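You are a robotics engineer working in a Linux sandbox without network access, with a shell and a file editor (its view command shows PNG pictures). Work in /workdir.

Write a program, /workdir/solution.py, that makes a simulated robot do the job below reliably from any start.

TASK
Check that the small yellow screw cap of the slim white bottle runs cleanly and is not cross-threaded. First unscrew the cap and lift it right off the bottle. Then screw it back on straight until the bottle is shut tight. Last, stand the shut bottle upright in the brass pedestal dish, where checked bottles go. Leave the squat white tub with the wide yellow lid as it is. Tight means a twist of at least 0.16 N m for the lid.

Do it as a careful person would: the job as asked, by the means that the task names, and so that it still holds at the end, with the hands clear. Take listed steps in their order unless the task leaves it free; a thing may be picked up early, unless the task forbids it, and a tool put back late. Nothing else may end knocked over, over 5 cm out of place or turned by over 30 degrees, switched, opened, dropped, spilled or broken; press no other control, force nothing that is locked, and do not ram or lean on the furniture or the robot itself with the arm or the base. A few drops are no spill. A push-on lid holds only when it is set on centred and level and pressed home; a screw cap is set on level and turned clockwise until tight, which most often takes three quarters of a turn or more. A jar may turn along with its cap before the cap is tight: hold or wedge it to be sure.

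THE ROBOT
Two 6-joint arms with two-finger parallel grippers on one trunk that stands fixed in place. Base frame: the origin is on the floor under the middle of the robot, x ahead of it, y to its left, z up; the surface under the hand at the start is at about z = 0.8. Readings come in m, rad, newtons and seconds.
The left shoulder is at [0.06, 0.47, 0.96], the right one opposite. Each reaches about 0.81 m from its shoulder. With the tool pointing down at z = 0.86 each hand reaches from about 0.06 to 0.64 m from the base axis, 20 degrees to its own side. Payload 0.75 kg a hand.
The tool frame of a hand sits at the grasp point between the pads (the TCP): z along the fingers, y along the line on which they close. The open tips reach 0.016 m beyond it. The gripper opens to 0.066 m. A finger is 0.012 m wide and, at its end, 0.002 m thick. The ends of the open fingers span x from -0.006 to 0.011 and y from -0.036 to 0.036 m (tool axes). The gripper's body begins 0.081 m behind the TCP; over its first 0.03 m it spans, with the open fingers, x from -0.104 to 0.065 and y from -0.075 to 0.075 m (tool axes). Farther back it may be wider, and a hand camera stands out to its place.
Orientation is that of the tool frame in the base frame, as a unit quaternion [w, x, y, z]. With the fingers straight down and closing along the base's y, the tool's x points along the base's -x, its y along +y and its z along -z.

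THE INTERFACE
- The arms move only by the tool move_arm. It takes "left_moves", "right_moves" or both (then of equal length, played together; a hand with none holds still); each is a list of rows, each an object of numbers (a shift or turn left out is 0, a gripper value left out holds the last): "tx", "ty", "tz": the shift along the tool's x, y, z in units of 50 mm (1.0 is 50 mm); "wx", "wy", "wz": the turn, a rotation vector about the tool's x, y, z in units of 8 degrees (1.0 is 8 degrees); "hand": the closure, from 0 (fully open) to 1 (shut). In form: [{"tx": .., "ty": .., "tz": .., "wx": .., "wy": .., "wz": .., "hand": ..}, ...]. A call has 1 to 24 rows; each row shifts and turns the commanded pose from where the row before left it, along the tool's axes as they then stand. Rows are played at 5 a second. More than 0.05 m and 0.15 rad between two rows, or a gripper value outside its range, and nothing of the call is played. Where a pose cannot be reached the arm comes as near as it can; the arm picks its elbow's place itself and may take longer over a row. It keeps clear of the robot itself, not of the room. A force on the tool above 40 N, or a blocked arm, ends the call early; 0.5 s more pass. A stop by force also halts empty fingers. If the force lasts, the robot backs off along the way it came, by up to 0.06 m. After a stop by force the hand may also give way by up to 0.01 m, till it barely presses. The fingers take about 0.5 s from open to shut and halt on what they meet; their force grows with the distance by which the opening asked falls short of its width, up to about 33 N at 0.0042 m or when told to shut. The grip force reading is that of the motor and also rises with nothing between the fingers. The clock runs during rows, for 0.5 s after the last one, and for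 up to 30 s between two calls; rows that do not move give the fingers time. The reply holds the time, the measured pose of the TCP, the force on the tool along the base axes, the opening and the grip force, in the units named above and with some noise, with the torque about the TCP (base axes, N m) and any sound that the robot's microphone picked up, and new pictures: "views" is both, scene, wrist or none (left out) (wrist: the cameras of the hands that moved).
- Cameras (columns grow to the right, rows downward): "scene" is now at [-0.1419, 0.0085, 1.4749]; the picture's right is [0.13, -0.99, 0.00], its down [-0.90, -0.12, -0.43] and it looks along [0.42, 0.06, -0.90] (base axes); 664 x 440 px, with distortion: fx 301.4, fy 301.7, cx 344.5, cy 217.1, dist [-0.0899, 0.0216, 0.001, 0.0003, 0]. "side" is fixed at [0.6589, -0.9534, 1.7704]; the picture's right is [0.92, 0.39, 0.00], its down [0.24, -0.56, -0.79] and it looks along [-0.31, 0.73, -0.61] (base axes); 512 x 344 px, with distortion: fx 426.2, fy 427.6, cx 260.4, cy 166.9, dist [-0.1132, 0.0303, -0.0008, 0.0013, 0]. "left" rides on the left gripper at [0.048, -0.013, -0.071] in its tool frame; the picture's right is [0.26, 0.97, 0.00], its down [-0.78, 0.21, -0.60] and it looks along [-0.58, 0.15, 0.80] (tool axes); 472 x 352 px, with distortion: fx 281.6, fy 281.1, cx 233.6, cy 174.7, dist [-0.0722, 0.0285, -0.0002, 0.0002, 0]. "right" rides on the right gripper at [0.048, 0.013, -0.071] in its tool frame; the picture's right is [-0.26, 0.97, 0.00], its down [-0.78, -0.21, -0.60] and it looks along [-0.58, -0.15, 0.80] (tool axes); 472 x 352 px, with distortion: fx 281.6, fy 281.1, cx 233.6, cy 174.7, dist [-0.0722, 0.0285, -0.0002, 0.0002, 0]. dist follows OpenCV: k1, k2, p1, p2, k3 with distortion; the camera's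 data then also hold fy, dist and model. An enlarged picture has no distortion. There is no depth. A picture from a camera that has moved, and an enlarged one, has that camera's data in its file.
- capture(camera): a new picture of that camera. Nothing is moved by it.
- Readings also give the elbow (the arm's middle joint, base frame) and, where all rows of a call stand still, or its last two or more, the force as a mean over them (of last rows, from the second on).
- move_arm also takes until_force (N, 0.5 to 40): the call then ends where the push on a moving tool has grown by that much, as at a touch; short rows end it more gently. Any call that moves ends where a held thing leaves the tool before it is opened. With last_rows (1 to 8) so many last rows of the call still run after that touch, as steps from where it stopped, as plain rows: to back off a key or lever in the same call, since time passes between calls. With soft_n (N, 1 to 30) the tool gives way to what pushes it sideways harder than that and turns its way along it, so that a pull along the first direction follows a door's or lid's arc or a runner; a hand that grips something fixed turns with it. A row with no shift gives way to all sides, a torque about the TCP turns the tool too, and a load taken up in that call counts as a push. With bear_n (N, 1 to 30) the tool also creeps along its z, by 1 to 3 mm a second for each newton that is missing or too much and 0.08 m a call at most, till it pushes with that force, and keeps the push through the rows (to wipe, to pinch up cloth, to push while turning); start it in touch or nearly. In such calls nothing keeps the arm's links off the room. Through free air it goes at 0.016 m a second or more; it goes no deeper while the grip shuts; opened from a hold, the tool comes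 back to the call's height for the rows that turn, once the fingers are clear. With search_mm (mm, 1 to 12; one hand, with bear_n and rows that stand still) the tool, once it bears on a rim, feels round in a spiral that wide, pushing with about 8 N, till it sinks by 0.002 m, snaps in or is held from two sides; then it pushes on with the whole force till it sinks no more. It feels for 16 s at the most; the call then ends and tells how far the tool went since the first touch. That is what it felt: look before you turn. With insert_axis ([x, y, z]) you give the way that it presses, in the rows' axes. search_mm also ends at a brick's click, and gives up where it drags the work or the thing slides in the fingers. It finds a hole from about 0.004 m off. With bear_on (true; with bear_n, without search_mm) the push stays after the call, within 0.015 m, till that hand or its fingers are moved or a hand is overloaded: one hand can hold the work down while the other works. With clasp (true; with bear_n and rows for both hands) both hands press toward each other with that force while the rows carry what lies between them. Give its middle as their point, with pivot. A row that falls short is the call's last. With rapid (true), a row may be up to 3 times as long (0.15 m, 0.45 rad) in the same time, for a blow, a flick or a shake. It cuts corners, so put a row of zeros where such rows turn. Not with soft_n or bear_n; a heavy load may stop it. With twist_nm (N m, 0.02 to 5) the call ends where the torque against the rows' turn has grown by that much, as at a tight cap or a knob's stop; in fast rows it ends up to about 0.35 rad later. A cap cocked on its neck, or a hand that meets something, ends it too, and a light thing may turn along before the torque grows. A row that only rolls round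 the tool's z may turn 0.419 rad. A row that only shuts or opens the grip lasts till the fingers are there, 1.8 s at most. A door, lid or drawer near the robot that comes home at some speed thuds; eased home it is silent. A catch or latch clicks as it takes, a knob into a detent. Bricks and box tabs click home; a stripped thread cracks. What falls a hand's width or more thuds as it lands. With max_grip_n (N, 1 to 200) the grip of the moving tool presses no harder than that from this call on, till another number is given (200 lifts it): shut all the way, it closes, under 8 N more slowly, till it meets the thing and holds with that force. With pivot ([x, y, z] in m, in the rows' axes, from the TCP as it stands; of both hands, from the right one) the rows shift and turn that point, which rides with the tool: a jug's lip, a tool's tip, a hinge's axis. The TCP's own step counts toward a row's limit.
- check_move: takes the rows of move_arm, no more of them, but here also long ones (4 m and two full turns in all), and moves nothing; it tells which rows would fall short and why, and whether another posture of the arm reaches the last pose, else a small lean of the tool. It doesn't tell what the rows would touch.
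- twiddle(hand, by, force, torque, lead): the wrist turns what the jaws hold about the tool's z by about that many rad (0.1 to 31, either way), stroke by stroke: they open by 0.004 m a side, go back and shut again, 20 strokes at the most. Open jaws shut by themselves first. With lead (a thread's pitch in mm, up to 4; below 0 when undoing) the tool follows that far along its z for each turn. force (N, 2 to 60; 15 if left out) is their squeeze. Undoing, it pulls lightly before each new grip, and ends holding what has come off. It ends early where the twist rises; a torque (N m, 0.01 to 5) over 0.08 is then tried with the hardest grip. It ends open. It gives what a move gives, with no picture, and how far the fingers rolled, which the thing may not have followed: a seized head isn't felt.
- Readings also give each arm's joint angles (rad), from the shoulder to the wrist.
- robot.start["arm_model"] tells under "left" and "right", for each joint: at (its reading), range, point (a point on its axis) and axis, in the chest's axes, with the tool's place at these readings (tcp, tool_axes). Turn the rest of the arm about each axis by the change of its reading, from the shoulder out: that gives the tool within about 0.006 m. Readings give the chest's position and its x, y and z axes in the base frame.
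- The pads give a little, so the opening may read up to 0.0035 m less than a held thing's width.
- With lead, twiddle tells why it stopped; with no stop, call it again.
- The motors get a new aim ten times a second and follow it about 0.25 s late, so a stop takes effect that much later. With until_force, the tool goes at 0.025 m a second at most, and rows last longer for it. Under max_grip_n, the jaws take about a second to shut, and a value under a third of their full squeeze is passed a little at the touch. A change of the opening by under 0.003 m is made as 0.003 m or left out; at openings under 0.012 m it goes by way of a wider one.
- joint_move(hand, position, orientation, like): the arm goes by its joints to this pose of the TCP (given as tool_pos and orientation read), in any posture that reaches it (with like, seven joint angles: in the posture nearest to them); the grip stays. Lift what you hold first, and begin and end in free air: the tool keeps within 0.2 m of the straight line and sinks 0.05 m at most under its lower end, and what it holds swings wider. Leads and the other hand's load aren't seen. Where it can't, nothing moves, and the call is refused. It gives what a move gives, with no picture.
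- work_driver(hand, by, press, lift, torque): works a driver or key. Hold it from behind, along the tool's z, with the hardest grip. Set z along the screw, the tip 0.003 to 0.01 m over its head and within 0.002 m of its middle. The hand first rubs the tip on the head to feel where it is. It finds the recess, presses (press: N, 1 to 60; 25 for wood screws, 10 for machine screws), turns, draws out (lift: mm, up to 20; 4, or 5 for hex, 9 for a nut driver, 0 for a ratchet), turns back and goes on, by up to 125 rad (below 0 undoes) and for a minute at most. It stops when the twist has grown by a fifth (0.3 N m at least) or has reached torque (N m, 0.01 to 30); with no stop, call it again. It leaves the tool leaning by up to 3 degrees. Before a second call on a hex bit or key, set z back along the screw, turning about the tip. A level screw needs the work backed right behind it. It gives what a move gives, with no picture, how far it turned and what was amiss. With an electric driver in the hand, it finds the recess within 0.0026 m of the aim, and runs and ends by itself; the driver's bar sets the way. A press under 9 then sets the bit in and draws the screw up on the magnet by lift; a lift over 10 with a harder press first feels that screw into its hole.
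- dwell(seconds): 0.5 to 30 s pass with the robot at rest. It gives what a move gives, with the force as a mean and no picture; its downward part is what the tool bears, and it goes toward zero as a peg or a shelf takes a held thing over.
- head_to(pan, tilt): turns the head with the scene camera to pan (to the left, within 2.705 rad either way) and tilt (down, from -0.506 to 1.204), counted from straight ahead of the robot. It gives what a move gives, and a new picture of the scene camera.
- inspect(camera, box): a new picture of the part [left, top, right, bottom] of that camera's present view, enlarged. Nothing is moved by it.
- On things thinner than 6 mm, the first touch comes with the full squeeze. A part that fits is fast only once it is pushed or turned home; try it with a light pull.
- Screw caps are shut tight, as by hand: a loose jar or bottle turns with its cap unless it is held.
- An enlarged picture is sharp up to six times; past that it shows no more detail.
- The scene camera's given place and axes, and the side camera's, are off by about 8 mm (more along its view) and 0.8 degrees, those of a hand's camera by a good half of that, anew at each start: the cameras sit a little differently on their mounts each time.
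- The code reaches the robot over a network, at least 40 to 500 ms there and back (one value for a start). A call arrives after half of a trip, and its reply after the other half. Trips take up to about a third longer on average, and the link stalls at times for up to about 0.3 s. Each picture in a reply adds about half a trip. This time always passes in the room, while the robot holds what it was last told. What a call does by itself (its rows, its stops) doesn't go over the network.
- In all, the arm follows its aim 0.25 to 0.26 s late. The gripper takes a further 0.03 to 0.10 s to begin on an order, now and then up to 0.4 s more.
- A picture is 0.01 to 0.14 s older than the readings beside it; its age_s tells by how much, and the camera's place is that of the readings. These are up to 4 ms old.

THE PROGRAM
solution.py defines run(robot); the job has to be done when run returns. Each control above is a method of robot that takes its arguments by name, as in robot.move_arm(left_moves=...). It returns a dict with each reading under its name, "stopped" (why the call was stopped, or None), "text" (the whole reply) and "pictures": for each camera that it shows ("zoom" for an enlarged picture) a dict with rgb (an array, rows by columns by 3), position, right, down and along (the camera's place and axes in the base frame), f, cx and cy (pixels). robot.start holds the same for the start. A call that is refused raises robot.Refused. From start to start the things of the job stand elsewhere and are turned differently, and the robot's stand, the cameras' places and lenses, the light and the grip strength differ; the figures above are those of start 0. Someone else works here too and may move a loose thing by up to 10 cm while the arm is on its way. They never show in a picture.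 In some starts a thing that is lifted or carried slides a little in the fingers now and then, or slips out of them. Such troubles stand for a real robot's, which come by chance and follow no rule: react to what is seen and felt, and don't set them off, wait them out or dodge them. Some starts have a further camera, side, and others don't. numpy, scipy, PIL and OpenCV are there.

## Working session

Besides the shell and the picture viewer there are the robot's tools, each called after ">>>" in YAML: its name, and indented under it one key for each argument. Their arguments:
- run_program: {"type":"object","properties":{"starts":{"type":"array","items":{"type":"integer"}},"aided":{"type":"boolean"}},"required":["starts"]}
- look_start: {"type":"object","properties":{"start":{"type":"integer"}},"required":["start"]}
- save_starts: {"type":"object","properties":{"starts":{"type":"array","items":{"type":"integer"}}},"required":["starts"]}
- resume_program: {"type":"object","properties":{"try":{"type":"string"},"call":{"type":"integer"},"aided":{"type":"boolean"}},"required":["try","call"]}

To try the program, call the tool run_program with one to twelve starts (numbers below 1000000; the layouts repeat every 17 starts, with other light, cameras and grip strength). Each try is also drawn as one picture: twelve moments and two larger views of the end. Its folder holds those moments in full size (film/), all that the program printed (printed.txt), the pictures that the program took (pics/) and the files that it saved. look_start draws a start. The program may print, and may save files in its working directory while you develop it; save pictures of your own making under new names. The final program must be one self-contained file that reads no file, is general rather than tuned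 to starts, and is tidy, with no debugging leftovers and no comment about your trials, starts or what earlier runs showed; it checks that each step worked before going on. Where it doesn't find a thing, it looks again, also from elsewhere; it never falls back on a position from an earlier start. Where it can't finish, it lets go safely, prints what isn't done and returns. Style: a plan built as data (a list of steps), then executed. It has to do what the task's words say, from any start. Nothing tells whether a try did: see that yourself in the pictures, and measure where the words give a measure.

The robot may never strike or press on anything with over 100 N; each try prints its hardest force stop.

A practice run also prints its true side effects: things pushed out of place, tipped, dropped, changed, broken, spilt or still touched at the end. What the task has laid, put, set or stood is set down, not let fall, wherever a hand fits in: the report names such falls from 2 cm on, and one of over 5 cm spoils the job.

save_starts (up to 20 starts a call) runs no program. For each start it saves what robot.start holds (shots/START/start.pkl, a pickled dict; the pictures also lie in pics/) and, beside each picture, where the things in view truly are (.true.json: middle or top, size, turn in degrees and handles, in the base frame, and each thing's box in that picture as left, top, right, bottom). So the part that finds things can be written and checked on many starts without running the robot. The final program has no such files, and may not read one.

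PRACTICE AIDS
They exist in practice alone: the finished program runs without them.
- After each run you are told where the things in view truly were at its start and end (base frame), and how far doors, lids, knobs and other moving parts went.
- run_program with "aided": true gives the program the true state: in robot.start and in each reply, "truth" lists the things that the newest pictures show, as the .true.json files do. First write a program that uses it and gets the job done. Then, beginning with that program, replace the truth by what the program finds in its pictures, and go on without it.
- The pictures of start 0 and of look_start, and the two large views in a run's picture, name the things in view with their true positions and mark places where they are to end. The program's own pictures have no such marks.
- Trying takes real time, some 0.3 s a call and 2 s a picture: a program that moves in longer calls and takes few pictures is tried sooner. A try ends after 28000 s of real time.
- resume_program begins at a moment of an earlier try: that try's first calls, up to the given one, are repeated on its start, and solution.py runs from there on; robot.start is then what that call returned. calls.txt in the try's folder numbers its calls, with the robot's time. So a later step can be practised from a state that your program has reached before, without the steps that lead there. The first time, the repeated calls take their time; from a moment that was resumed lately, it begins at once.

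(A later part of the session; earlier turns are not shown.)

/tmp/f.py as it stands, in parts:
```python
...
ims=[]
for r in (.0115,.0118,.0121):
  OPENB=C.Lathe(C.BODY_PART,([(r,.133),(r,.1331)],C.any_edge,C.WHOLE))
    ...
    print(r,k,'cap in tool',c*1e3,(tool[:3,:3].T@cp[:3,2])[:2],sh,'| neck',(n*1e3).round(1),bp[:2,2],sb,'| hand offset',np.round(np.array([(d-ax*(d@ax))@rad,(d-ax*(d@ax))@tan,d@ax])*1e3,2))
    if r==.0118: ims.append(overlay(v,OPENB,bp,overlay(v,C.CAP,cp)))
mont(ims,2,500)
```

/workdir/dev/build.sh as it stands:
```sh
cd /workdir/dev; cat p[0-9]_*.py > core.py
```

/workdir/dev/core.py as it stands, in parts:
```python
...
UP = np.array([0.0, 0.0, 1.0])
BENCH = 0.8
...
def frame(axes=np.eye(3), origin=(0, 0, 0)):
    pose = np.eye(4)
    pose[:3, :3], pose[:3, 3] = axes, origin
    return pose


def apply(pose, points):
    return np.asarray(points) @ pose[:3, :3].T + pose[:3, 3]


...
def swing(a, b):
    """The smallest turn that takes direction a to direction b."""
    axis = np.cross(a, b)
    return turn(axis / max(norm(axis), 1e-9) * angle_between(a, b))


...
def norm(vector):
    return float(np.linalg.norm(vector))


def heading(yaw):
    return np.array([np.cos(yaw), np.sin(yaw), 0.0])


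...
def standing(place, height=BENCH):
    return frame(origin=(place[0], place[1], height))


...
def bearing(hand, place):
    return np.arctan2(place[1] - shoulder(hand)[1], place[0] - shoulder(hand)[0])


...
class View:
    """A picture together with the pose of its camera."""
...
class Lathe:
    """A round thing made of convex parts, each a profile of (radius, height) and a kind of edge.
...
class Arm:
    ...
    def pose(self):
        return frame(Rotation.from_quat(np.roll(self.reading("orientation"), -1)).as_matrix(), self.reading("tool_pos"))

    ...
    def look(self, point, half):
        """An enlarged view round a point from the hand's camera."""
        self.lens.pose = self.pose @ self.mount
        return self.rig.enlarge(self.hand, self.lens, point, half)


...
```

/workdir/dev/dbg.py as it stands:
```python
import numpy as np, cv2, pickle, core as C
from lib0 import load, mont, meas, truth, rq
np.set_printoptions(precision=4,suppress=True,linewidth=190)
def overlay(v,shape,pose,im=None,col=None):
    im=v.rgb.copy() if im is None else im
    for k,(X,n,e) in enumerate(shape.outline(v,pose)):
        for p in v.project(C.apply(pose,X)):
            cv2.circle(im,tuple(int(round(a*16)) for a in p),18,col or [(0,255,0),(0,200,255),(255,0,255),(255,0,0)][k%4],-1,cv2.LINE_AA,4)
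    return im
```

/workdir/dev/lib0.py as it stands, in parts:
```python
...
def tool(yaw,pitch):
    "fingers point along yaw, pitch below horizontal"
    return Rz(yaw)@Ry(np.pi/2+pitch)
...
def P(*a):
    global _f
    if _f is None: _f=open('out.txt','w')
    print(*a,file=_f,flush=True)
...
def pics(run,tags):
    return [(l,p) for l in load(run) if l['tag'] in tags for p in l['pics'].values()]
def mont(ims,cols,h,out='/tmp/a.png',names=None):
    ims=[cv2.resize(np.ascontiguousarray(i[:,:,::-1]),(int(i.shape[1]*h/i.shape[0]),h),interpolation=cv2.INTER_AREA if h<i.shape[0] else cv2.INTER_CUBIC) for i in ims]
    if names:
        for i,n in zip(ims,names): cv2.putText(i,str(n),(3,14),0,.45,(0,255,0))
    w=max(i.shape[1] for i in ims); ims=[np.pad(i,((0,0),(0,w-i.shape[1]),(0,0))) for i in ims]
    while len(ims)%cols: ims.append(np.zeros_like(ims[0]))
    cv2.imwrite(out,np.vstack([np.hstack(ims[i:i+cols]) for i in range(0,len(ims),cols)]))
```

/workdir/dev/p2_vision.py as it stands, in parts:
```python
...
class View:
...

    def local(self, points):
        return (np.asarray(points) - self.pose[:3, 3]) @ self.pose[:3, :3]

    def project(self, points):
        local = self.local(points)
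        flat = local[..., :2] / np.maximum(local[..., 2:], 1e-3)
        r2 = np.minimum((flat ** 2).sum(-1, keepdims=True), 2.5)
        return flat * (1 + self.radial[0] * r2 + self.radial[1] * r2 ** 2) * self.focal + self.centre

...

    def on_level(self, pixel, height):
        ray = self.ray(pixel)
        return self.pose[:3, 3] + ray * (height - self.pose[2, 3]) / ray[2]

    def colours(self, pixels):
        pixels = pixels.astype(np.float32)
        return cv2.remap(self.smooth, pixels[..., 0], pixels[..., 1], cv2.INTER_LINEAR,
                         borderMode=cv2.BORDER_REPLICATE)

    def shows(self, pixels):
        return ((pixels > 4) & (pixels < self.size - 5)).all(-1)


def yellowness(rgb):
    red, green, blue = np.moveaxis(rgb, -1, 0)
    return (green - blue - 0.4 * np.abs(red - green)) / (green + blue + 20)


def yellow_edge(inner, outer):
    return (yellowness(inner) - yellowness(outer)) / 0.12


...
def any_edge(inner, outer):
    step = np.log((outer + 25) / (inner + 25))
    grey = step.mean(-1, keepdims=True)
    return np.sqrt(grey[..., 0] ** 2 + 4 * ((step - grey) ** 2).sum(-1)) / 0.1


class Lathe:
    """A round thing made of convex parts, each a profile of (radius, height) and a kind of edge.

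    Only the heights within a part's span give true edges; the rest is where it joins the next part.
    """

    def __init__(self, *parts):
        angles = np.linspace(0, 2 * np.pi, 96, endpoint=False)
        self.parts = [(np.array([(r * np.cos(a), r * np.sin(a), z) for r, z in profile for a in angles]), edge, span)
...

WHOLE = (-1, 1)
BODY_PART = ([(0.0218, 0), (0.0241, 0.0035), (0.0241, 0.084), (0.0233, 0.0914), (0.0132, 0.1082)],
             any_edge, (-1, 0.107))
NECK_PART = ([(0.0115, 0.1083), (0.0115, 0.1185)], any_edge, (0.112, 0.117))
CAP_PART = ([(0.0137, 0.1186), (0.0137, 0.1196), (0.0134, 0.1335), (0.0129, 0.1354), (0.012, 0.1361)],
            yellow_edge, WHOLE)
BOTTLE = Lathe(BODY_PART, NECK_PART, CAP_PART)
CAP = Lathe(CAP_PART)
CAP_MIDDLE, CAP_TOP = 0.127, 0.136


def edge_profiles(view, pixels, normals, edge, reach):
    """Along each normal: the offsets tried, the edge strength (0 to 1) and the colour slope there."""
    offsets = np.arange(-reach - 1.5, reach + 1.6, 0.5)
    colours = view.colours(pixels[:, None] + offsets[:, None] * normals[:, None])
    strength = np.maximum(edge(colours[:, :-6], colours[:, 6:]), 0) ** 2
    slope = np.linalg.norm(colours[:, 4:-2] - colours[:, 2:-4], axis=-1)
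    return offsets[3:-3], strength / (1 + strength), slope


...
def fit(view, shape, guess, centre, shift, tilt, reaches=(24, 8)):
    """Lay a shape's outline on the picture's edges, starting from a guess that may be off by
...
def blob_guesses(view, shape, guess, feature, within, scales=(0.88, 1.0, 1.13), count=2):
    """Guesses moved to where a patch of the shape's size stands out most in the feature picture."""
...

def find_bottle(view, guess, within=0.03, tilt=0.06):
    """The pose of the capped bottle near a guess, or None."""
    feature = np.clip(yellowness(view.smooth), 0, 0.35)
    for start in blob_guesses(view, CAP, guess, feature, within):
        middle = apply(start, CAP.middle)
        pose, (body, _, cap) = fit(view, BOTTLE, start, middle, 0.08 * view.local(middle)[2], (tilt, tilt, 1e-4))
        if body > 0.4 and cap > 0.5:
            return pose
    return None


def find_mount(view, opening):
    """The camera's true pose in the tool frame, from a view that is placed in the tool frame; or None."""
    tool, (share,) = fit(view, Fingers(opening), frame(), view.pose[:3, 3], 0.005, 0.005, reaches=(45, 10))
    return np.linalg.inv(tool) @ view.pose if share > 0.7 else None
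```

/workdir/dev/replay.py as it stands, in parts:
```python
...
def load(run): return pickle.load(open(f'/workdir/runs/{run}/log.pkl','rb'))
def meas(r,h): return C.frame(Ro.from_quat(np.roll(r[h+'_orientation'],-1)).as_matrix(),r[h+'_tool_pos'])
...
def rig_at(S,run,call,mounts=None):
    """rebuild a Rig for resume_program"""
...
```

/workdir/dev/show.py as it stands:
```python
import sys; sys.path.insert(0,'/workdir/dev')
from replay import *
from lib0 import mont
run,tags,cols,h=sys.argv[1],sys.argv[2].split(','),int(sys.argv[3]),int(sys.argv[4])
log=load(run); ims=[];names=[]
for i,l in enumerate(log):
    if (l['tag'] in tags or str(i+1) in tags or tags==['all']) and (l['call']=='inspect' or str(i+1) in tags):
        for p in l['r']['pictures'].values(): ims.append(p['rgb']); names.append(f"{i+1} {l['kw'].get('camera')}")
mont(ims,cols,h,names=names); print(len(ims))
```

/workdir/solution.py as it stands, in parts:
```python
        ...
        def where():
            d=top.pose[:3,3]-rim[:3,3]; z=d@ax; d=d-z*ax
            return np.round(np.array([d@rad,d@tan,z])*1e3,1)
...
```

View /tmp/a.png

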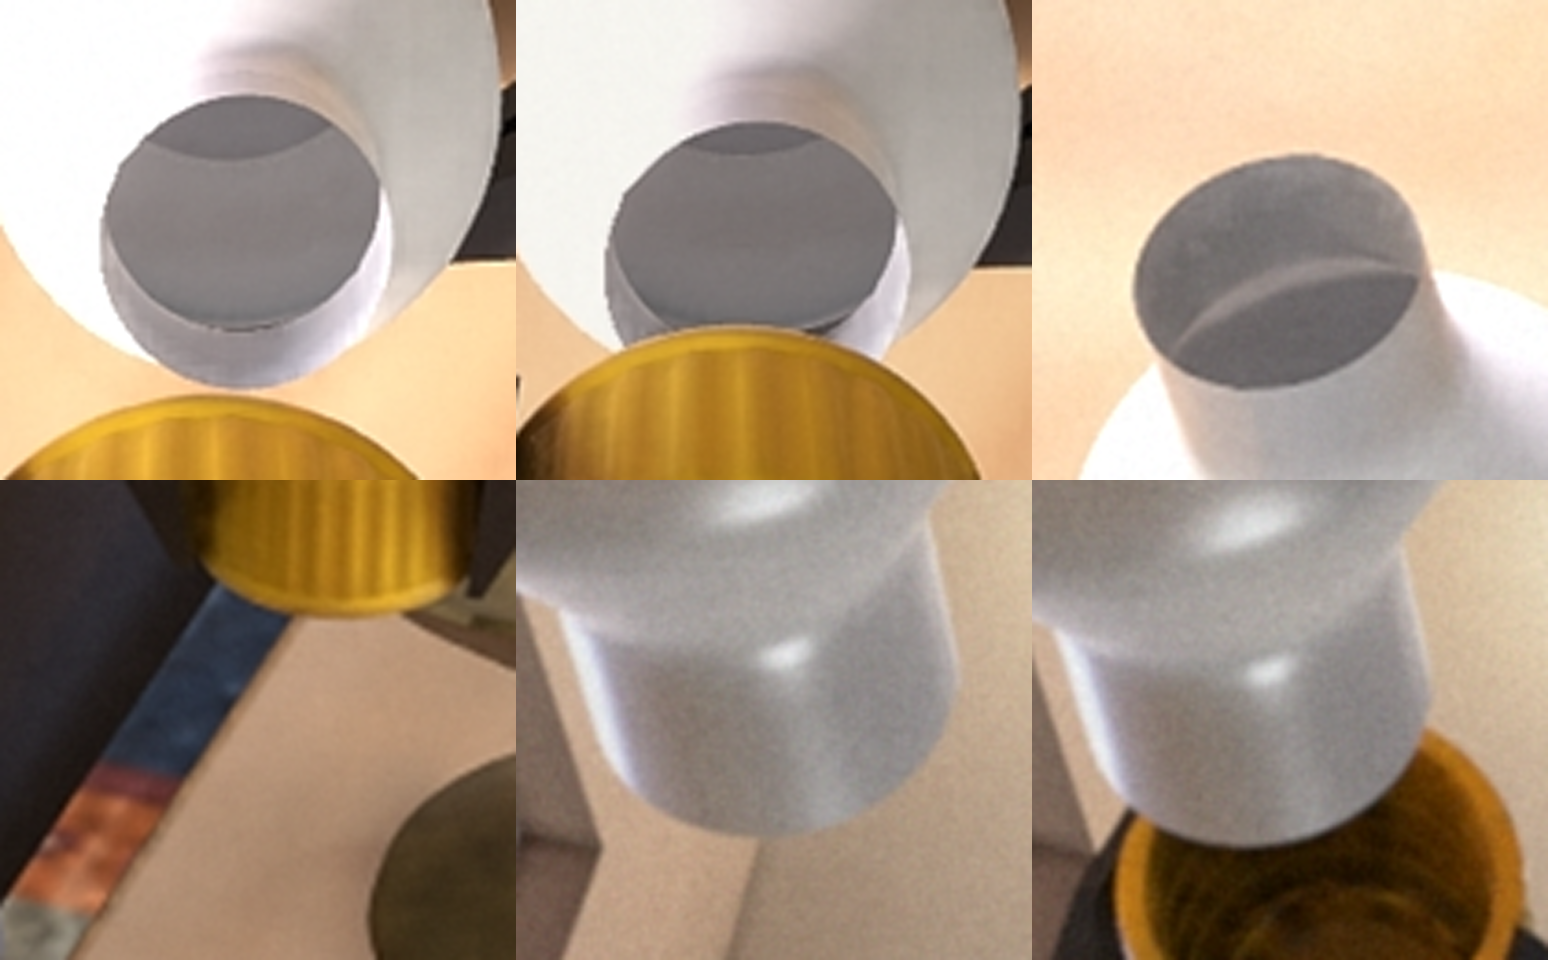

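```bash
cd /workdir/dev; sed -i 's/for r in (.0115,.0118,.0121)/for r in (.0102,.0104,.0106,.0108,.011)/; s/r==.0118/r==.0106/' /tmp/f.py; python3 /tmp/f.py | cut -c1-10,70-220
```

```text
0.0102 70 26] | neck [284.6 168.5 935.5] [ 0.0685 -0.0403] [0.7178 0.7   ] | hand offset [ 3.57 -1.62  1.31]
0.0102 77 7669] | neck [281.3 173.1 935.4] [0.0126 0.0444] [0.7832 0.3625] | hand offset [-2.01 -1.48  1.22]
0.0102 84 89] | neck [283.4 168.5 935.8] [ 0.0689 -0.0328] [0.7615 0.7633] | hand offset [ 2.81 -2.57  1.61]
0.0102 91 7698] | neck [282.9 168.4 936. ] [ 0.0678 -0.0292] [0.7715 0.9125] | hand offset [ 2.9  -2.95  2.52]
0.0104 70 26] | neck [282.1 172.9 935.9] [0.0221 0.0404] [0.7069 0.4127] | hand offset [-1.41 -0.94  1.71]
0.0104 77 7669] | neck [281.6 172.6 935.4] [0.0166 0.0377] [0.7907 0.3144] | hand offset [-1.45 -1.57  1.19]
0.0104 84 89] | neck [283.1 168.9 935. ] [ 0.0672 -0.0303] [0.7601 0.7648] | hand offset [ 2.37 -2.52  0.77]
0.0104 91 7698] | neck [282.6 168.8 935.1] [ 0.0655 -0.0268] [0.806  0.9125] | hand offset [ 2.48 -2.93  1.67]
0.0106 70 26] | neck [284.3 169.  935.2] [ 0.0636 -0.0311] [0.6349 0.6   ] | hand offset [ 3.03 -1.55  1.  ]
0.0106 77 7669] | neck [283.5 171.5 935.3] [0.0549 0.0174] [0.8276 0.2454] | hand offset [ 0.53 -0.63  1.19]
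0.0106 84 89] | neck [282.6 169.7 932.5] [ 0.0589 -0.0322] [0.5152 0.7659] | hand offset [ 1.47 -2.38 -1.7 ]
0.0106 91 7698] | neck [282.  169.5 931.9] [0.0474 0.0095] [0.5082 0.9125] | hand offset [ 1.54 -2.81 -1.57]
0.0108 70 26] | neck [284.3 169.1 935.5] [ 0.062  -0.0266] [0.619  0.5625] | hand offset [ 2.93 -1.5   1.39]
0.0108 77 7669] | neck [284.  169.2 935.6] [ 0.0617 -0.025 ] [0.625  0.5851] | hand offset [ 2.68 -1.7   1.45]
0.0108 84 89] | neck [283.  169.2 935.4] [ 0.0648 -0.0241] [0.698  0.4931] | hand offset [ 2.01 -2.47  1.16]
0.0108 91 7698] | neck [281.5 170.1 929.7] [0.0458 0.0138] [0.4333 0.9125] | hand offset [ 0.8  -2.74 -3.81]
0.011 70 c6] | neck [284.  169.4 934.7] [0.0511 0.0019] [0.5593 0.5868] | hand offset [ 2.52 -1.49  0.56]
0.011 77 c669] | neck [283.9 169.4 935.4] [ 0.0616 -0.0195] [0.6349 0.5375] | hand offset [ 2.47 -1.55  1.28]
0.011 84 c9] | neck [282.9 169.4 935.5] [ 0.0604 -0.0144] [0.6583 0.4221] | hand offset [ 1.85 -2.39  1.29]
0.011 91 c698] | neck [281.  170.8 927.1] [0.0551 0.0152] [0.3492 0.925 ] | hand offset [-0.03 -2.66 -6.37]
```

```bash
cd /workdir/dev; cat > /tmp/f.py <<'EOF'
import sys; sys.path.insert(0,'/workdir/dev')
from replay import *
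from dbg import overlay
from lib0 import mont
log=load('009_start0')
class S: start=None
rig,_=rig_at(S,'009_start0',95); top=rig.arms[0]
at=meas(log[66]['last'],'left'); ax=-at[:3,2]
rad=C.heading(C.bearing('left',at[:3,3])); tan=np.cross(C.UP,rad)
ims=[]
for r,z in ((.0103,.133),(.0104,.131),(.0105,.129),(.0106,.128),(.0107,.127),(.0108,.126),(.011,.124)):
  OPENB=C.Lathe(C.BODY_PART,([(r,z),(r,z+.0001)],C.any_edge,C.WHOLE))
  for k in (70,77,84,91):
    l=log[k-1]; tool=meas(l['last'],'left'); v=C.View(l['r']['pictures']['zoom'],tool@top.mount)
    B0=C.frame(C.swing(C.UP,ax),at[:3,3]-ax*(.133+.0135))
    bp,sb=C.fit(v,OPENB,B0,C.apply(B0,[0,0,.133]),.003,(.02,.02,1e-4))
    c=np.array([.66,0,14.8])/1e3; n=C.apply(bp,[0,0,.133])
    d=n-C.apply(at,c)
    print(r,z,k,'| neck',(n*1e3).round(1),bp[:2,2],sb,'| hand offset',np.round(np.array([(d-ax*(d@ax))@rad,(d-ax*(d@ax))@tan,d@ax])*1e3,2))
print(ax)
EOF
python3 /tmp/f.py
```

```text
0.0103 0.133 70 | neck [284.5 168.7 935.3] [ 0.0679 -0.039 ] [0.7197 0.7221] | hand offset [ 3.41 -1.59  1.11]
0.0103 0.133 77 | neck [281.4 172.8 935.4] [0.0134 0.0411] [0.771  0.3137] | hand offset [-1.76 -1.6   1.22]
0.0103 0.133 84 | neck [283.2 168.7 935.4] [ 0.0681 -0.0315] [0.7621 0.7576] | hand offset [ 2.61 -2.57  1.23]
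0.0103 0.133 91 | neck [282.7 168.6 935.5] [ 0.0665 -0.0279] [0.7919 0.925 ] | hand offset [ 2.41 -3.04  1.3 ]
0.0104 0.131 70 | neck [284.3 169.1 935.7] [ 0.0609 -0.0258] [0.625  0.7125] | hand offset [ 2.9  -1.52  1.55]
0.0104 0.131 77 | neck [283.9 169.3 935.5] [ 0.0616 -0.0234] [0.6462 0.6223] | hand offset [ 2.6  -1.69  1.31]
0.0104 0.131 84 | neck [283.  169.1 935.8] [ 0.061 -0.018] [0.6716 0.7485] | hand offset [ 2.17 -2.5   1.63]
0.0104 0.131 91 | neck [282.6 169.  935.9] [ 0.0598 -0.0155] [0.6957 0.925 ] | hand offset [ 2.   -2.98  1.73]
0.0105 0.129 70 | neck [284.1 169.5 936.7] [0.0496 0.002 ] [0.6393 0.6375] | hand offset [ 2.51 -1.43  2.54]
0.0105 0.129 77 | neck [283.7 169.8 935.7] [ 0.0541 -0.0087] [0.6349 0.7027] | hand offset [ 2.   -1.59  1.5 ]
0.0105 0.129 84 | neck [282.9 169.5 936.5] [ 0.0532 -0.0028] [0.7188 0.73  ] | hand offset [ 1.75 -2.43  2.32]
0.0105 0.129 91 | neck [282.5 169.2 937.2] [0.0481 0.0073] [0.7143 0.9125] | hand offset [ 1.72 -2.93  2.97]
0.0106 0.128 70 | neck [283.9 170.  936.3] [0.0469 0.0064] [0.7167 0.6375] | hand offset [ 1.95 -1.34  2.11]
0.0106 0.128 77 | neck [283.5 170.1 935.7] [ 0.0506 -0.0016] [0.7    0.6903] | hand offset [ 1.62 -1.52  1.58]
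0.0106 0.128 84 | neck [282.7 169.9 936.4] [0.051  0.0033] [0.7344 0.7548] | hand offset [ 1.34 -2.36  2.21]
0.0106 0.128 91 | neck [282.3 169.6 937. ] [0.0451 0.0104] [0.7812 0.9125] | hand offset [ 1.31 -2.89  2.77]
0.0107 0.127 70 | neck [283.6 170.4 936.1] [0.0436 0.0106] [0.8167 0.675 ] | hand offset [ 1.45 -1.27  1.9 ]
0.0107 0.127 77 | neck [283.3 170.5 935.9] [0.0454 0.0097] [0.8285 0.6896] | hand offset [ 1.23 -1.46  1.76]
0.0107 0.127 84 | neck [282.5 170.2 936.4] [0.0469 0.0113] [0.8548 0.7514] | hand offset [ 0.93 -2.31  2.18]
0.0107 0.127 91 | neck [282.  170.  936.6] [0.044 0.013] [0.8753 0.9   ] | hand offset [ 0.87 -2.83  2.38]
0.0108 0.126 70 | neck [283.3 170.9 935.7] [0.0409 0.015 ] [0.8333 0.6375] | hand offset [ 0.89 -1.18  1.54]
0.0108 0.126 77 | neck [283.1 170.9 935.8] [0.0424 0.0139] [0.7977 0.6812] | hand offset [ 0.75 -1.4   1.62]
0.0108 0.126 84 | neck [282.2 170.6 936.2] [0.0429 0.0165] [0.8713 0.7463] | hand offset [ 0.48 -2.25  1.97]
0.0108 0.126 91 | neck [281.8 170.3 936.3] [0.0417 0.0166] [0.875  0.8875] | hand offset [ 0.43 -2.79  2.1 ]
0.011 0.124 70 | neck [282.8 171.8 935.5] [0.0343 0.024 ] [0.802  0.6625] | hand offset [-0.09 -1.05  1.31]
0.011 0.124 77 | neck [282.6 171.7 935.7] [0.0358 0.0226] [0.8103 0.6813] | hand offset [-0.18 -1.29  1.49]
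0.011 0.124 84 | neck [281.7 171.4 935.8] [0.0368 0.0247] [0.85   0.7335] | hand offset [-0.44 -2.15  1.58]
0.011 0.124 91 | neck [281.3 171.1 935.9] [0.037  0.0235] [0.8413 0.875 ] | hand offset [-0.42 -2.7   1.62]
[0.0382 0.0153 0.9992]
```

```bash
cd /workdir/dev; python3 show.py 009_start0 side,top,top2 4 290
```

```text
8
```

View /tmp/a.png

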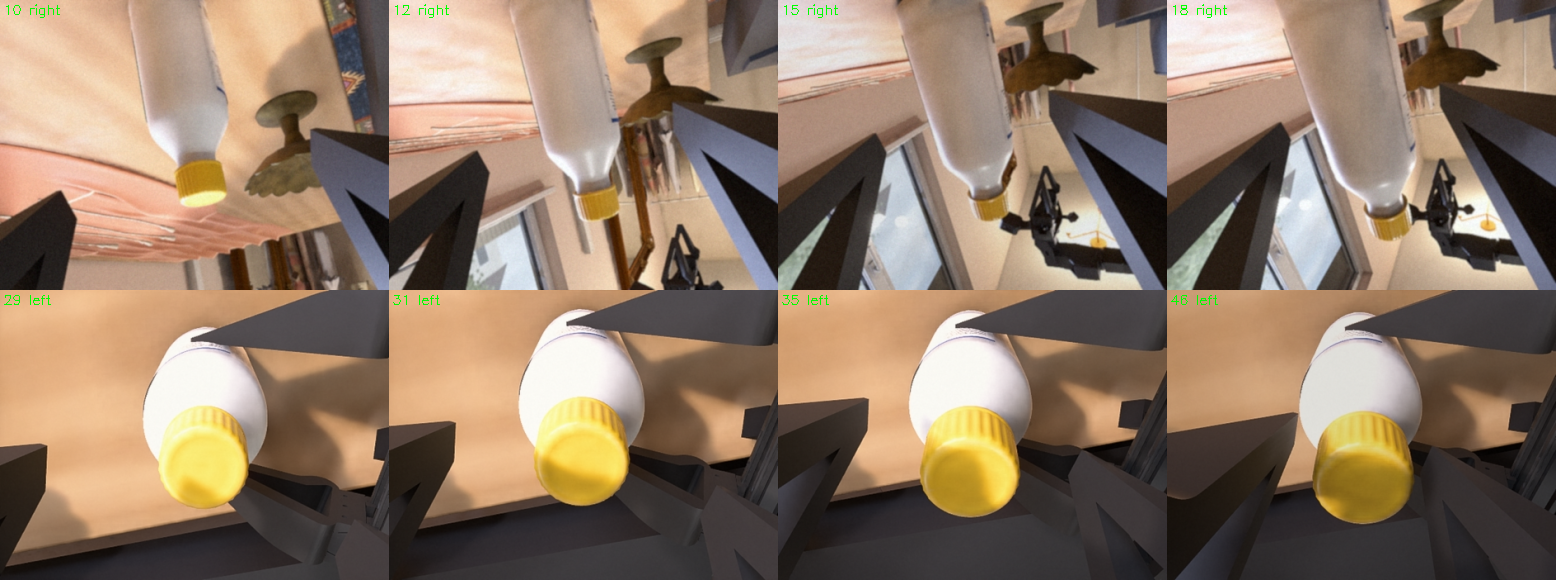

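```bash
cd /workdir/dev; python3 - <<'EOF'
s=open('p2_vision.py').read()
a=s.index("WHOLE = (-1, 1)"); b=s.index("def edge_profiles")
s=s[:a]+'''WHOLE = (-1, 1)
CAP_RIM, CAP_MIDDLE, NECK_TOP, DISH_FLOOR = 0.1186, 0.127, 0.133, 0.056
BODY_PART = ([(0.0218, 0), (0.0241, 0.0035), (0.0241, 0.084), (0.0233, 0.0914), (0.0132, 0.1082)],
             any_edge, (-1, 0.107))
NECK_PART = ([(0.0113, 0.1083), (0.0113, 0.1185)], any_edge, (0.112, 0.117))
CAP_PART = ([(0.0137, CAP_RIM), (0.0137, 0.1196), (0.0134, 0.1335), (0.0129, 0.1354), (0.012, 0.1361)],
            cap_edge, WHOLE)
BOTTLE = Lathe(BODY_PART, NECK_PART, CAP_PART)
OPEN_BOTTLE = Lathe(BODY_PART, ([(0.01085, 0.1255), (0.01085, 0.1256)], any_edge, WHOLE))
CAP = Lathe(CAP_PART)
DISH = Lathe(([(0.03, 0), (0.03, 0.003)], dark_edge, WHOLE),
             ([(0.02, 0.05), (0.0582, 0.074), (0.0582, 0.0755)], dark_edge, WHOLE))
TUB = Lathe(([(0.032, 0), (0.032, 0.043)], any_edge, (-1, 0.04)), ([(0.036, 0.043), (0.036, 0.053)], cap_edge, WHOLE))


'''+s[b:]
s=s.replace('''class Lathe:''','''def cap_edge(inner, outer):
    return np.maximum(yellow_edge(inner, outer), np.minimum(any_edge(inner, outer) / 2, 0.8))


class Lathe:''')
open('p2_vision.py','w').write(s)
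EOF
sh build.sh
cat > /tmp/f.py <<'EOF'
import sys; sys.path.insert(0,'/workdir/dev')
from dbg import *
from lib0 import pics
ims=[]
for s in (0,1,12,15):
    for l,p in pics(f'005_start{s}',['scene_dish','side_dish']):
        if any(p.get('dist',[0])): continue
        v=C.View(p); st=pickle.load(open(f'/workdir/shots/{s}/start.pkl','rb'))
        import json
        d=[t for t in json.load(open(f'/workdir/shots/{s}/pics/000_scene.true.json'))['things'] if 'dish' in t['name'] and 'centre' in t][0]['centre']
        # half resolution
        q=dict(p); q['rgb']=cv2.resize(p['rgb'],None,fx=.5,fy=.5,interpolation=cv2.INTER_AREA); q['f']=p['f']/2; q['fy']=p.get('fy',p['f'])/2; q['cx']=(p['cx']+.5)/2-.5; q['cy']=(p['cy']+.5)/2-.5
        w=C.View(q)
        g=C.standing(d); P,sh=C.fit(w,C.DISH,g,C.apply(g,[0,0,.07]),.015,(.03,.03,1e-4),reaches=(30,8))
        print(s,l['tag'],(P[:3,3]-g[:3,3])*1e3,P[:2,2],sh); ims.append(overlay(v,C.DISH,P))
mont(ims[:6],3,340)
EOF
python3 /tmp/f.py
```

```text
0 scene_dish [-30.2994 -29.3221  59.2945] [-0.0008  0.0035] [0.9286 0.4984]
0 side_dish [  6.5012 -19.38    31.5007] [-0.0312 -0.0447] [0.65   0.2663]
1 scene_dish [-16.711   -9.7472  45.6309] [-0.016   0.0048] [0.7174 0.3749]
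1 side_dish [ 8.1363  9.168  46.0115] [0.005  0.0096] [0.    0.427]
12 scene_dish [-55.821  -13.4931  54.5053] [ 0.0214 -0.006 ] [0.7273 0.4516]
12 side_dish [29.7913  0.9527 44.0959] [-0.026  -0.0105] [0.9725 0.4866]
15 scene_dish [-44.9567 -13.5719  51.7371] [ 0.0171 -0.0095] [0.7955 0.45  ]
15 side_dish [ 33.3143 -10.698   59.7304] [-0.0189  0.0128] [1.     0.6625]
```

View /tmp/a.png

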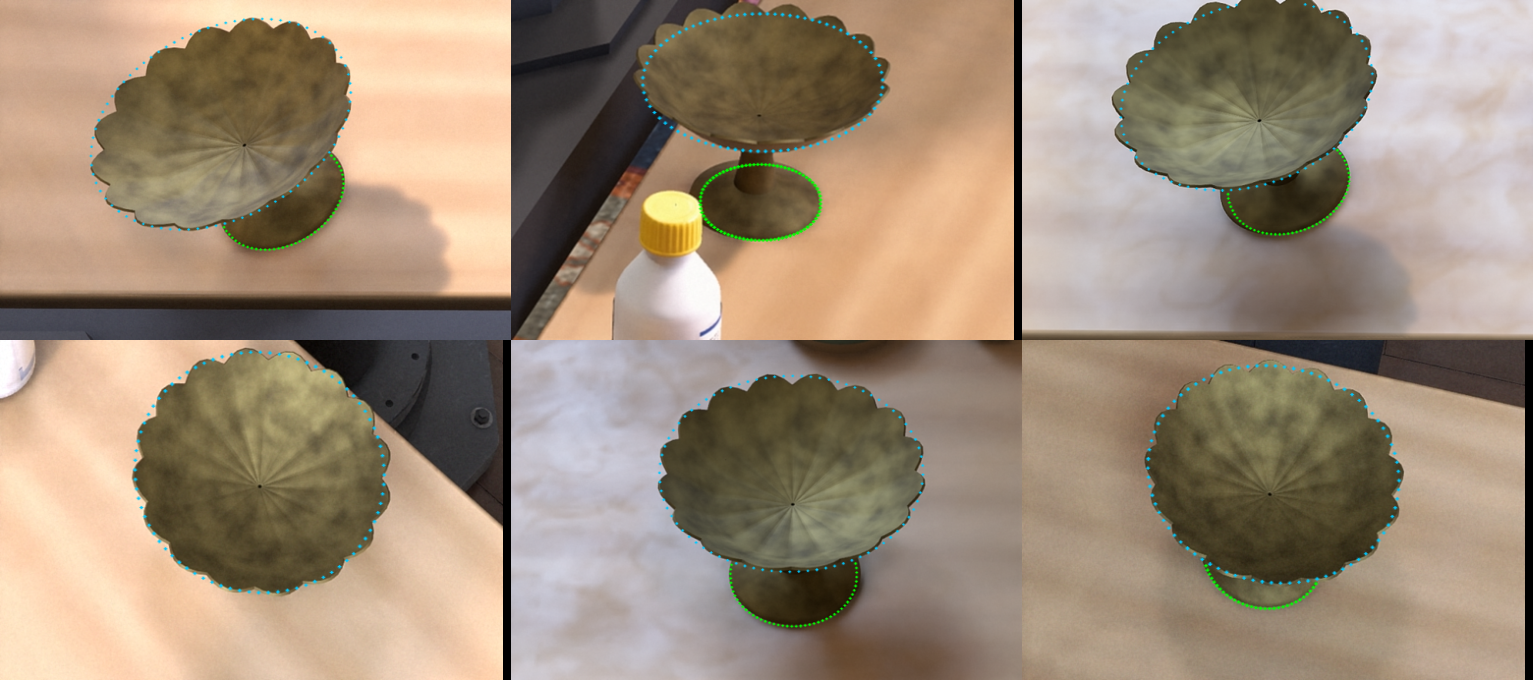

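```bash
cd /workdir/dev; cat > /tmp/f.py <<'EOF'
import sys,json; sys.path.insert(0,'/workdir/dev')
from dbg import *
data=[]
for s in range(57):
    st=pickle.load(open(f'/workdir/shots/{s}/start.pkl','rb'))
    for cam in ('scene','side'):
        if cam not in st['pictures']: continue
        d=[t for t in json.load(open(f'/workdir/shots/{s}/pics/000_{cam}.true.json'))['things'] if 'dish' in t['name'] and 'centre' in t]
        if d: data.append((s,cam,C.View(st['pictures'][cam]),d[0]['centre']))
print(len(data))
for rr,zr,rf,zf in [(.0625,.075,.033,.003),(.0635,.075,.033,.003),(.0635,.077,.034,.003),(.0635,.073,.034,.003),(.0635,.079,.034,.003),(.0635,.077,.0345,.002)]:
    D=C.Lathe(([(rf,0),(rf,zf)],C.dark_edge,C.WHOLE),([(.02,.05),(rr,zr-.001),(rr,zr)],C.dark_edge,C.WHOLE))
    out=[]
    for s,cam,v,d in data:
        g=C.standing(d); m=C.apply(g,[0,0,.07]); P,sh=C.fit(v,D,g,m,.015,(.05,.05,1e-4),reaches=(10,4))
        if sh[1]>.8 and sh[0]>.7:
            ray=m-v.pose[:3,3]; ray/=C.norm(ray); h=np.r_[ray[:2],0]; h/=C.norm(h)
            out.append([(C.apply(P,[0,0,.07])-m)@ray*1e3,P[:3,2]@h*1e3,*sh])
    out=np.array(out); print(rr,zr,rf,zf,len(out),np.median(out,0),out.std(0))
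EOF
python3 /tmp/f.py
```

```text
110
0.0625 0.075 0.033 0.003 37 [-16.0928  35.898    1.       0.825 ] [ 6.8276 16.4274  0.0231  0.0288]
0.0635 0.075 0.033 0.003 27 [-10.788   50.0542   1.       0.825 ] [ 7.9487 17.5238  0.0252  0.0264]
0.0635 0.077 0.034 0.003 37 [ 1.2549 27.1763  1.      0.8257] [ 6.3021 14.6961  0.0237  0.0286]
0.0635 0.073 0.034 0.003 25 [-10.2328  50.9515   1.       0.825 ] [ 8.2402 17.7441  0.062   0.0278]
0.0635 0.079 0.034 0.003 33 [ 5.9611 14.4966  1.      0.8345] [ 6.5823 14.196   0.0254  0.029 ]
0.0635 0.077 0.0345 0.002 33 [ 3.8532 23.8765  1.      0.8375] [ 6.4028 14.7914  0.0237  0.0294]
```

```bash
cd /workdir/dev; sed -i 's/^for rr,zr,rf,zf in .*/for rr,zr,rf,zf in [(.0625,.079,.0335,.003),(.0625,.081,.0335,.003),(.062,.081,.0335,.003),(.062,.079,.0335,.002),(.0615,.080,.033,.002),(.062,.083,.033,.002)]:/; s/sh\[1\]>.8 and/sh[1]>.7 and/' /tmp/f.py; python3 /tmp/f.py
```

```text
110
0.0625 0.079 0.0335 0.003 57 [-2.7753 -0.6174  1.      0.8088] [ 6.1583 14.9241  0.0284  0.0486]
0.0625 0.081 0.0335 0.003 54 [  2.7565 -12.7906   1.       0.807 ] [ 6.5801 14.6901  0.0287  0.0474]
0.062 0.081 0.0335 0.003 54 [ -0.6819 -20.1013   1.       0.8033] [ 6.6117 14.7811  0.0286  0.0477]
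0.062 0.079 0.0335 0.002 56 [-6.5853 -7.9589  1.      0.8096] [ 6.144  15.1914  0.0248  0.049 ]
0.0615 0.08 0.033 0.002 55 [ -9.2995 -15.6536   1.       0.803 ] [ 6.3751 15.2659  0.025   0.0485]
0.062 0.083 0.033 0.002 54 [  2.2019 -26.9529   1.       0.7949] [ 6.9659 15.6305  0.0253  0.048 ]
```

```bash
cd /workdir/dev; python3 - <<'EOF'
s=open('p2_vision.py').read()
s=s.replace('''DISH = Lathe(([(0.03, 0), (0.03, 0.003)], dark_edge, WHOLE),
             ([(0.02, 0.05), (0.0582, 0.074), (0.0582, 0.0755)], dark_edge, WHOLE))''','''DISH = Lathe(([(0.0336, 0), (0.0336, 0.003)], dark_edge, WHOLE),
             ([(0.02, 0.05), (0.0628, 0.078), (0.0628, 0.079)], dark_edge, WHOLE))''')
s=s.replace('''    def local(self, points):''','''    def shrunk(self, times):
        picture = {"rgb": cv2.resize(self.rgb, None, fx=1 / times, fy=1 / times, interpolation=cv2.INTER_AREA)}
        picture["f"], picture["fy"] = self.focal / times
        picture["cx"], picture["cy"] = (self.centre + 0.5) / times - 0.5
        return View(picture, self.pose)

    def local(self, points):''')
s=s.replace('''    def on_level(self, pixel, height):
        ray = self.ray(pixel)
        return self.pose[:3, 3] + ray * (height - self.pose[2, 3]) / ray[2]
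''','''    def on_level(self, point, height):
        """Where the line of sight through a point meets a level."""
        eye = self.pose[:3, 3]
        return eye + (point - eye) * (height - eye[2]) / (point[2] - eye[2])
''')
s=s.replace('''def yellow_edge(inner''','''def yellow(rgb):
    return np.clip(yellowness(rgb), 0, 0.35)


def brass(rgb):
    return 2 * np.minimum(yellowness(rgb), 0.25) - 0.5 * np.log(rgb.mean(-1) + 40)


def yellow_edge(inner''')
a=s.index("def find_bottle"); b=s.index("def find_mount")
s=s[:a]+'''def find_bottle(view, guess, within=0.03, tilt=0.06):
    """The pose of the capped bottle near a guess, or None."""
    best, best_share = None, 0.5
    for start in blob_guesses(view, CAP, guess, yellow(view.smooth), within) + [guess]:
        middle = apply(start, CAP.middle)
        pose, (body, _, cap) = fit(view, BOTTLE, start, middle, 0.08 * view.local(middle)[2], (tilt, tilt, 1e-4))
        share = 0.6 * body + 0.4 * cap
        if share > best_share and body > 0.35 and is_yellow(view, CAP, pose):
            best, best_share = pose, share
    return best


def is_yellow(view, shape, pose):
    """Whether a good part of what the shape covers in the picture is yellow."""
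    inside = apply(pose, shape.middle + 0.8 * (shape.points - shape.middle))
    return np.percentile(yellowness(view.colours(view.project(inside)[None])), 70) > 0.2


def find_dish(view, guess):
    """The pose of the dish near a guess, or None.  The picture is made coarse so that the scallops blur."""
    middle = apply(guess, (0, 0, 0.07))
    coarse = view.shrunk(0.0025 * view.focal[0] / view.local(middle)[2])
    pose, (foot, rim) = fit(coarse, DISH, guess, middle, 0.012, (0.02, 0.02, 1e-4), reaches=(10, 4))
    return pose if 0.3 * foot + 0.7 * rim > 0.55 else None


def find_tub(view, guess):
    """The pose of the tub near a guess, or None."""
    middle = apply(guess, TUB.middle)
    coarse = view.shrunk(0.0012 * view.focal[0] / view.local(middle)[2])
    pose, (_, lid) = fit(coarse, TUB, guess, middle, 0.012, (0.02, 0.02, 1e-4), reaches=(14, 5))
    return pose if lid > 0.7 and is_yellow(view, TUB_LID, pose) else None


'''+s[b:]
s=s.replace('''TUB = Lathe(([(0.032, 0), (0.032, 0.043)], any_edge, (-1, 0.04)), ([(0.036, 0.043), (0.036, 0.053)], cap_edge, WHOLE))
''','''LID_PART = ([(0.036, 0.043), (0.036, 0.053)], cap_edge, WHOLE)
TUB = Lathe(([(0.032, 0), (0.032, 0.043)], any_edge, (-1, 0.04)), LID_PART)
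TUB_LID = Lathe(LID_PART)
''')
s+='''

def sightings(view, look, height, radius, count):
    """Places on the bench where a round patch at that height stands out most from what is round it."""
    cell = radius / 5
    grid = np.stack(np.meshgrid(np.arange(0.1, 0.75, cell), np.arange(-0.75, 0.75, cell), [BENCH + height]), -1)[:, :, 0]
    pixels = view.project(grid)
    feature = look(view.colours(pixels))
    across, down = np.meshgrid(np.arange(-9, 10), np.arange(-9, 10))
    apart, way = np.hypot(across, down), np.arctan2(down, across)
    ring = (apart > 6) & (apart < 9)
    patches = [apart < 4.6] + [ring & (np.cos(way - k * np.pi / 4) > 0.9) for k in range(8)]
    inner, *sectors = [cv2.filter2D(feature, -1, patch / patch.sum()) for patch in patches]
    stands_out = np.where(view.shows(pixels), inner - np.sort(sectors, 0)[-4:].mean(0), -9)
    places = []
    for _ in range(count):
        row, column = np.unravel_index(stands_out.argmax(), stands_out.shape)
        places.append(grid[row, column] - height * UP)
        stands_out[np.linalg.norm(grid - grid[row, column], axis=-1) < max(2 * radius, 0.05)] = -9
    return places
'''
open('p2_vision.py','w').write(s)
EOF
sh build.sh
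cat > /tmp/f.py <<'EOF'
import sys,json,time; sys.path.insert(0,'/workdir/dev')
from dbg import *
K={'bottle':(C.yellow,.128,.014),'jar':(C.yellow,.051,.036),'dish':(C.brass,.072,.06)}
res={k:[] for k in K}; t=time.time()
for s in range(57):
    st=pickle.load(open(f'/workdir/shots/{s}/start.pkl','rb')); v=C.View(st['pictures']['scene'])
    T=json.load(open(f'/workdir/shots/{s}/pics/000_scene.true.json'))['things']
    for k,a in K.items():
        d=[t for t in T if k in t['name'] and 'centre' in t]
        if not d: res[k].append('x'); continue
        P=C.sightings(v,*a,8); e=[np.hypot(*(p-d[0]['centre'])[:2]) for p in P]
        res[k].append(str(int(np.argmin(e))) if min(e)<.03 else '-')
for k in K: print(k.ljust(7),''.join(res[k]))
print(time.time()-t)
EOF
python3 /tmp/f.py
```

```text
bottle  000000000000000000000000000-00000000000000000000000000000
jar     -0121110102110-110001011110-110-020-111110201010-12001101
dish    0-000000-0000000500000x0000000000000000x00000000000003000
6.925610780715942
```

```bash
cd /workdir/dev; cat > /tmp/g.py <<'EOF'
import sys,json,time; sys.path.insert(0,'/workdir/dev')
from dbg import *
ims=[];names=[]
for s,k in [(27,'bottle'),(0,'jar'),(2,'jar'),(11,'jar'),(14,'jar'),(27,'jar'),(31,'jar'),(35,'jar'),(48,'jar'),(5,'jar'),(7,'jar'),(1,'dish'),(8,'dish'),(16,'dish'),(53,'dish')]:
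    st=pickle.load(open(f'/workdir/shots/{s}/start.pkl','rb')); v=C.View(st['pictures']['scene'])
    d=[t for t in json.load(open(f'/workdir/shots/{s}/pics/000_scene.true.json'))['things'] if k in t['name'] and 'centre' in t][0]
    u,w=v.project(d['centre']); ims.append(cv2.getRectSubPix(v.rgb,(100,80),(u,w))); names.append(f'{s} {k}')
mont(ims,5,240,names=names)
EOF
python3 /tmp/g.py
```

```text
(no output)
```

View /tmp/a.png

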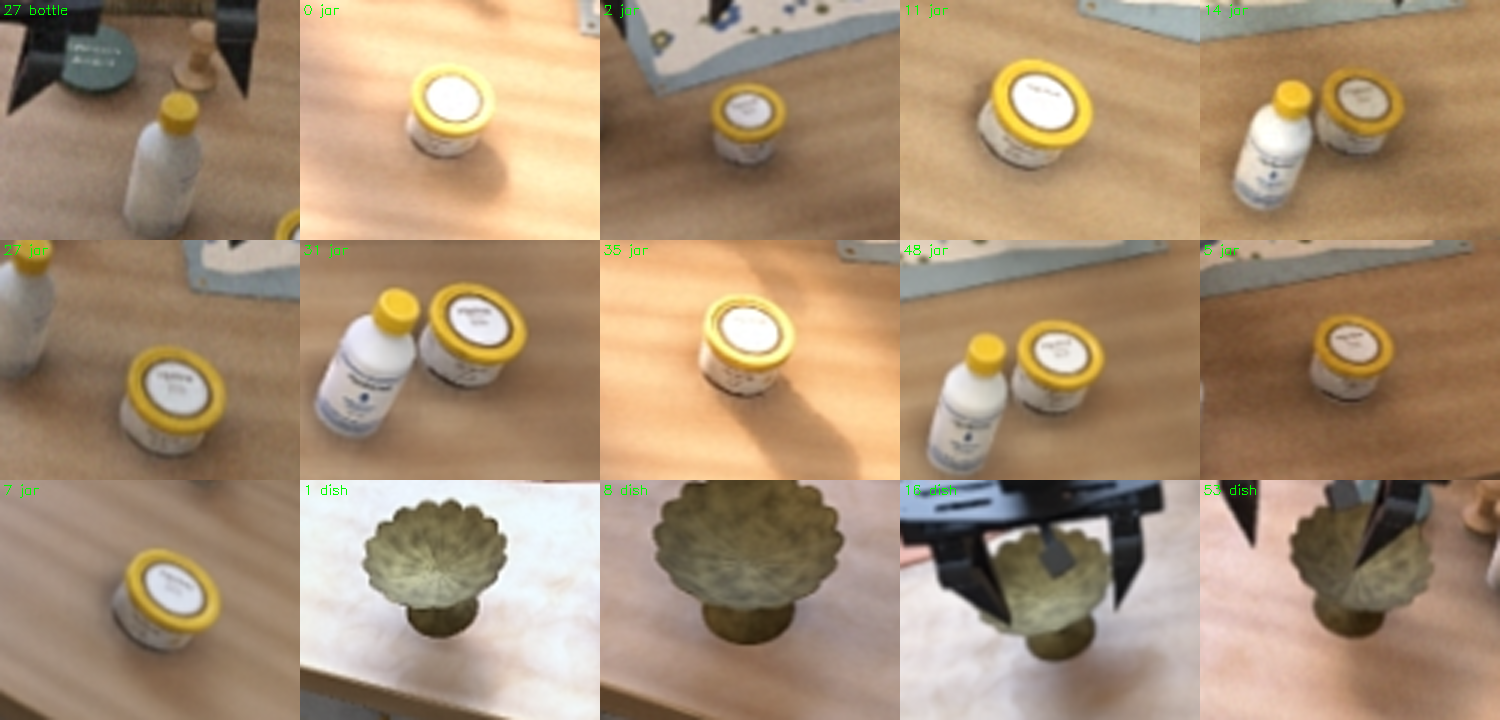

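```bash
cd /workdir/dev; python3 - <<'EOF'
s=open('p2_vision.py').read()
s=s.replace('''def sightings(view, look, height, radius, count):
    """Places on the bench where a round patch at that height stands out most from what is round it."""''','''def sightings(view, look, height, hole, radius, count):
    """Places on the bench where a disc or ring at that height stands out most from what is round it."""''')
s=s.replace("patches = [apart < 4.6] +","patches = [(apart >= hole / cell) & (apart < 4.9)] +")
open('p2_vision.py','w').write(s)
s=open('/tmp/f.py').read()
s=s.replace(".128,.014",".128,0,.014").replace(".051,.036",".051,.026,.036").replace(".072,.06",".072,0,.06").replace("min(e)<.03 else '-')","min(e)<.045 else '-'); E[k].append((P[int(np.argmin(e))]-d[0]['centre'])[:2]*1e3)").replace("t=time.time()","t=time.time(); E={k:[] for k in K}")
s+="for k in K: e=np.array(E[k]); print(k,e.mean(0),e.std(0),np.sort(np.hypot(*e.T))[-8:].round())\n"
open('/tmp/f.py','w').write(s)
EOF
sh build.sh; python3 /tmp/f.py
```

```text
bottle  000000000000000000000000000000000000000000000000000000000
jar     000000000000000000000000000000000000000000000000000000000
dish    0000000000000000500000x0000000000000000x00000000000003000
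7.688880205154419
bottle [-1.7579  0.5649] [10.9692  8.4094] [19. 20. 20. 21. 22. 23. 25. 43.]
jar [-0.5088 -0.1579] [11.4225 10.3256] [21. 22. 22. 22. 28. 28. 29. 44.]
dish [3.6364 2.2909] [12.7954  9.2001] [23. 23. 23. 26. 27. 29. 30. 31.]
```

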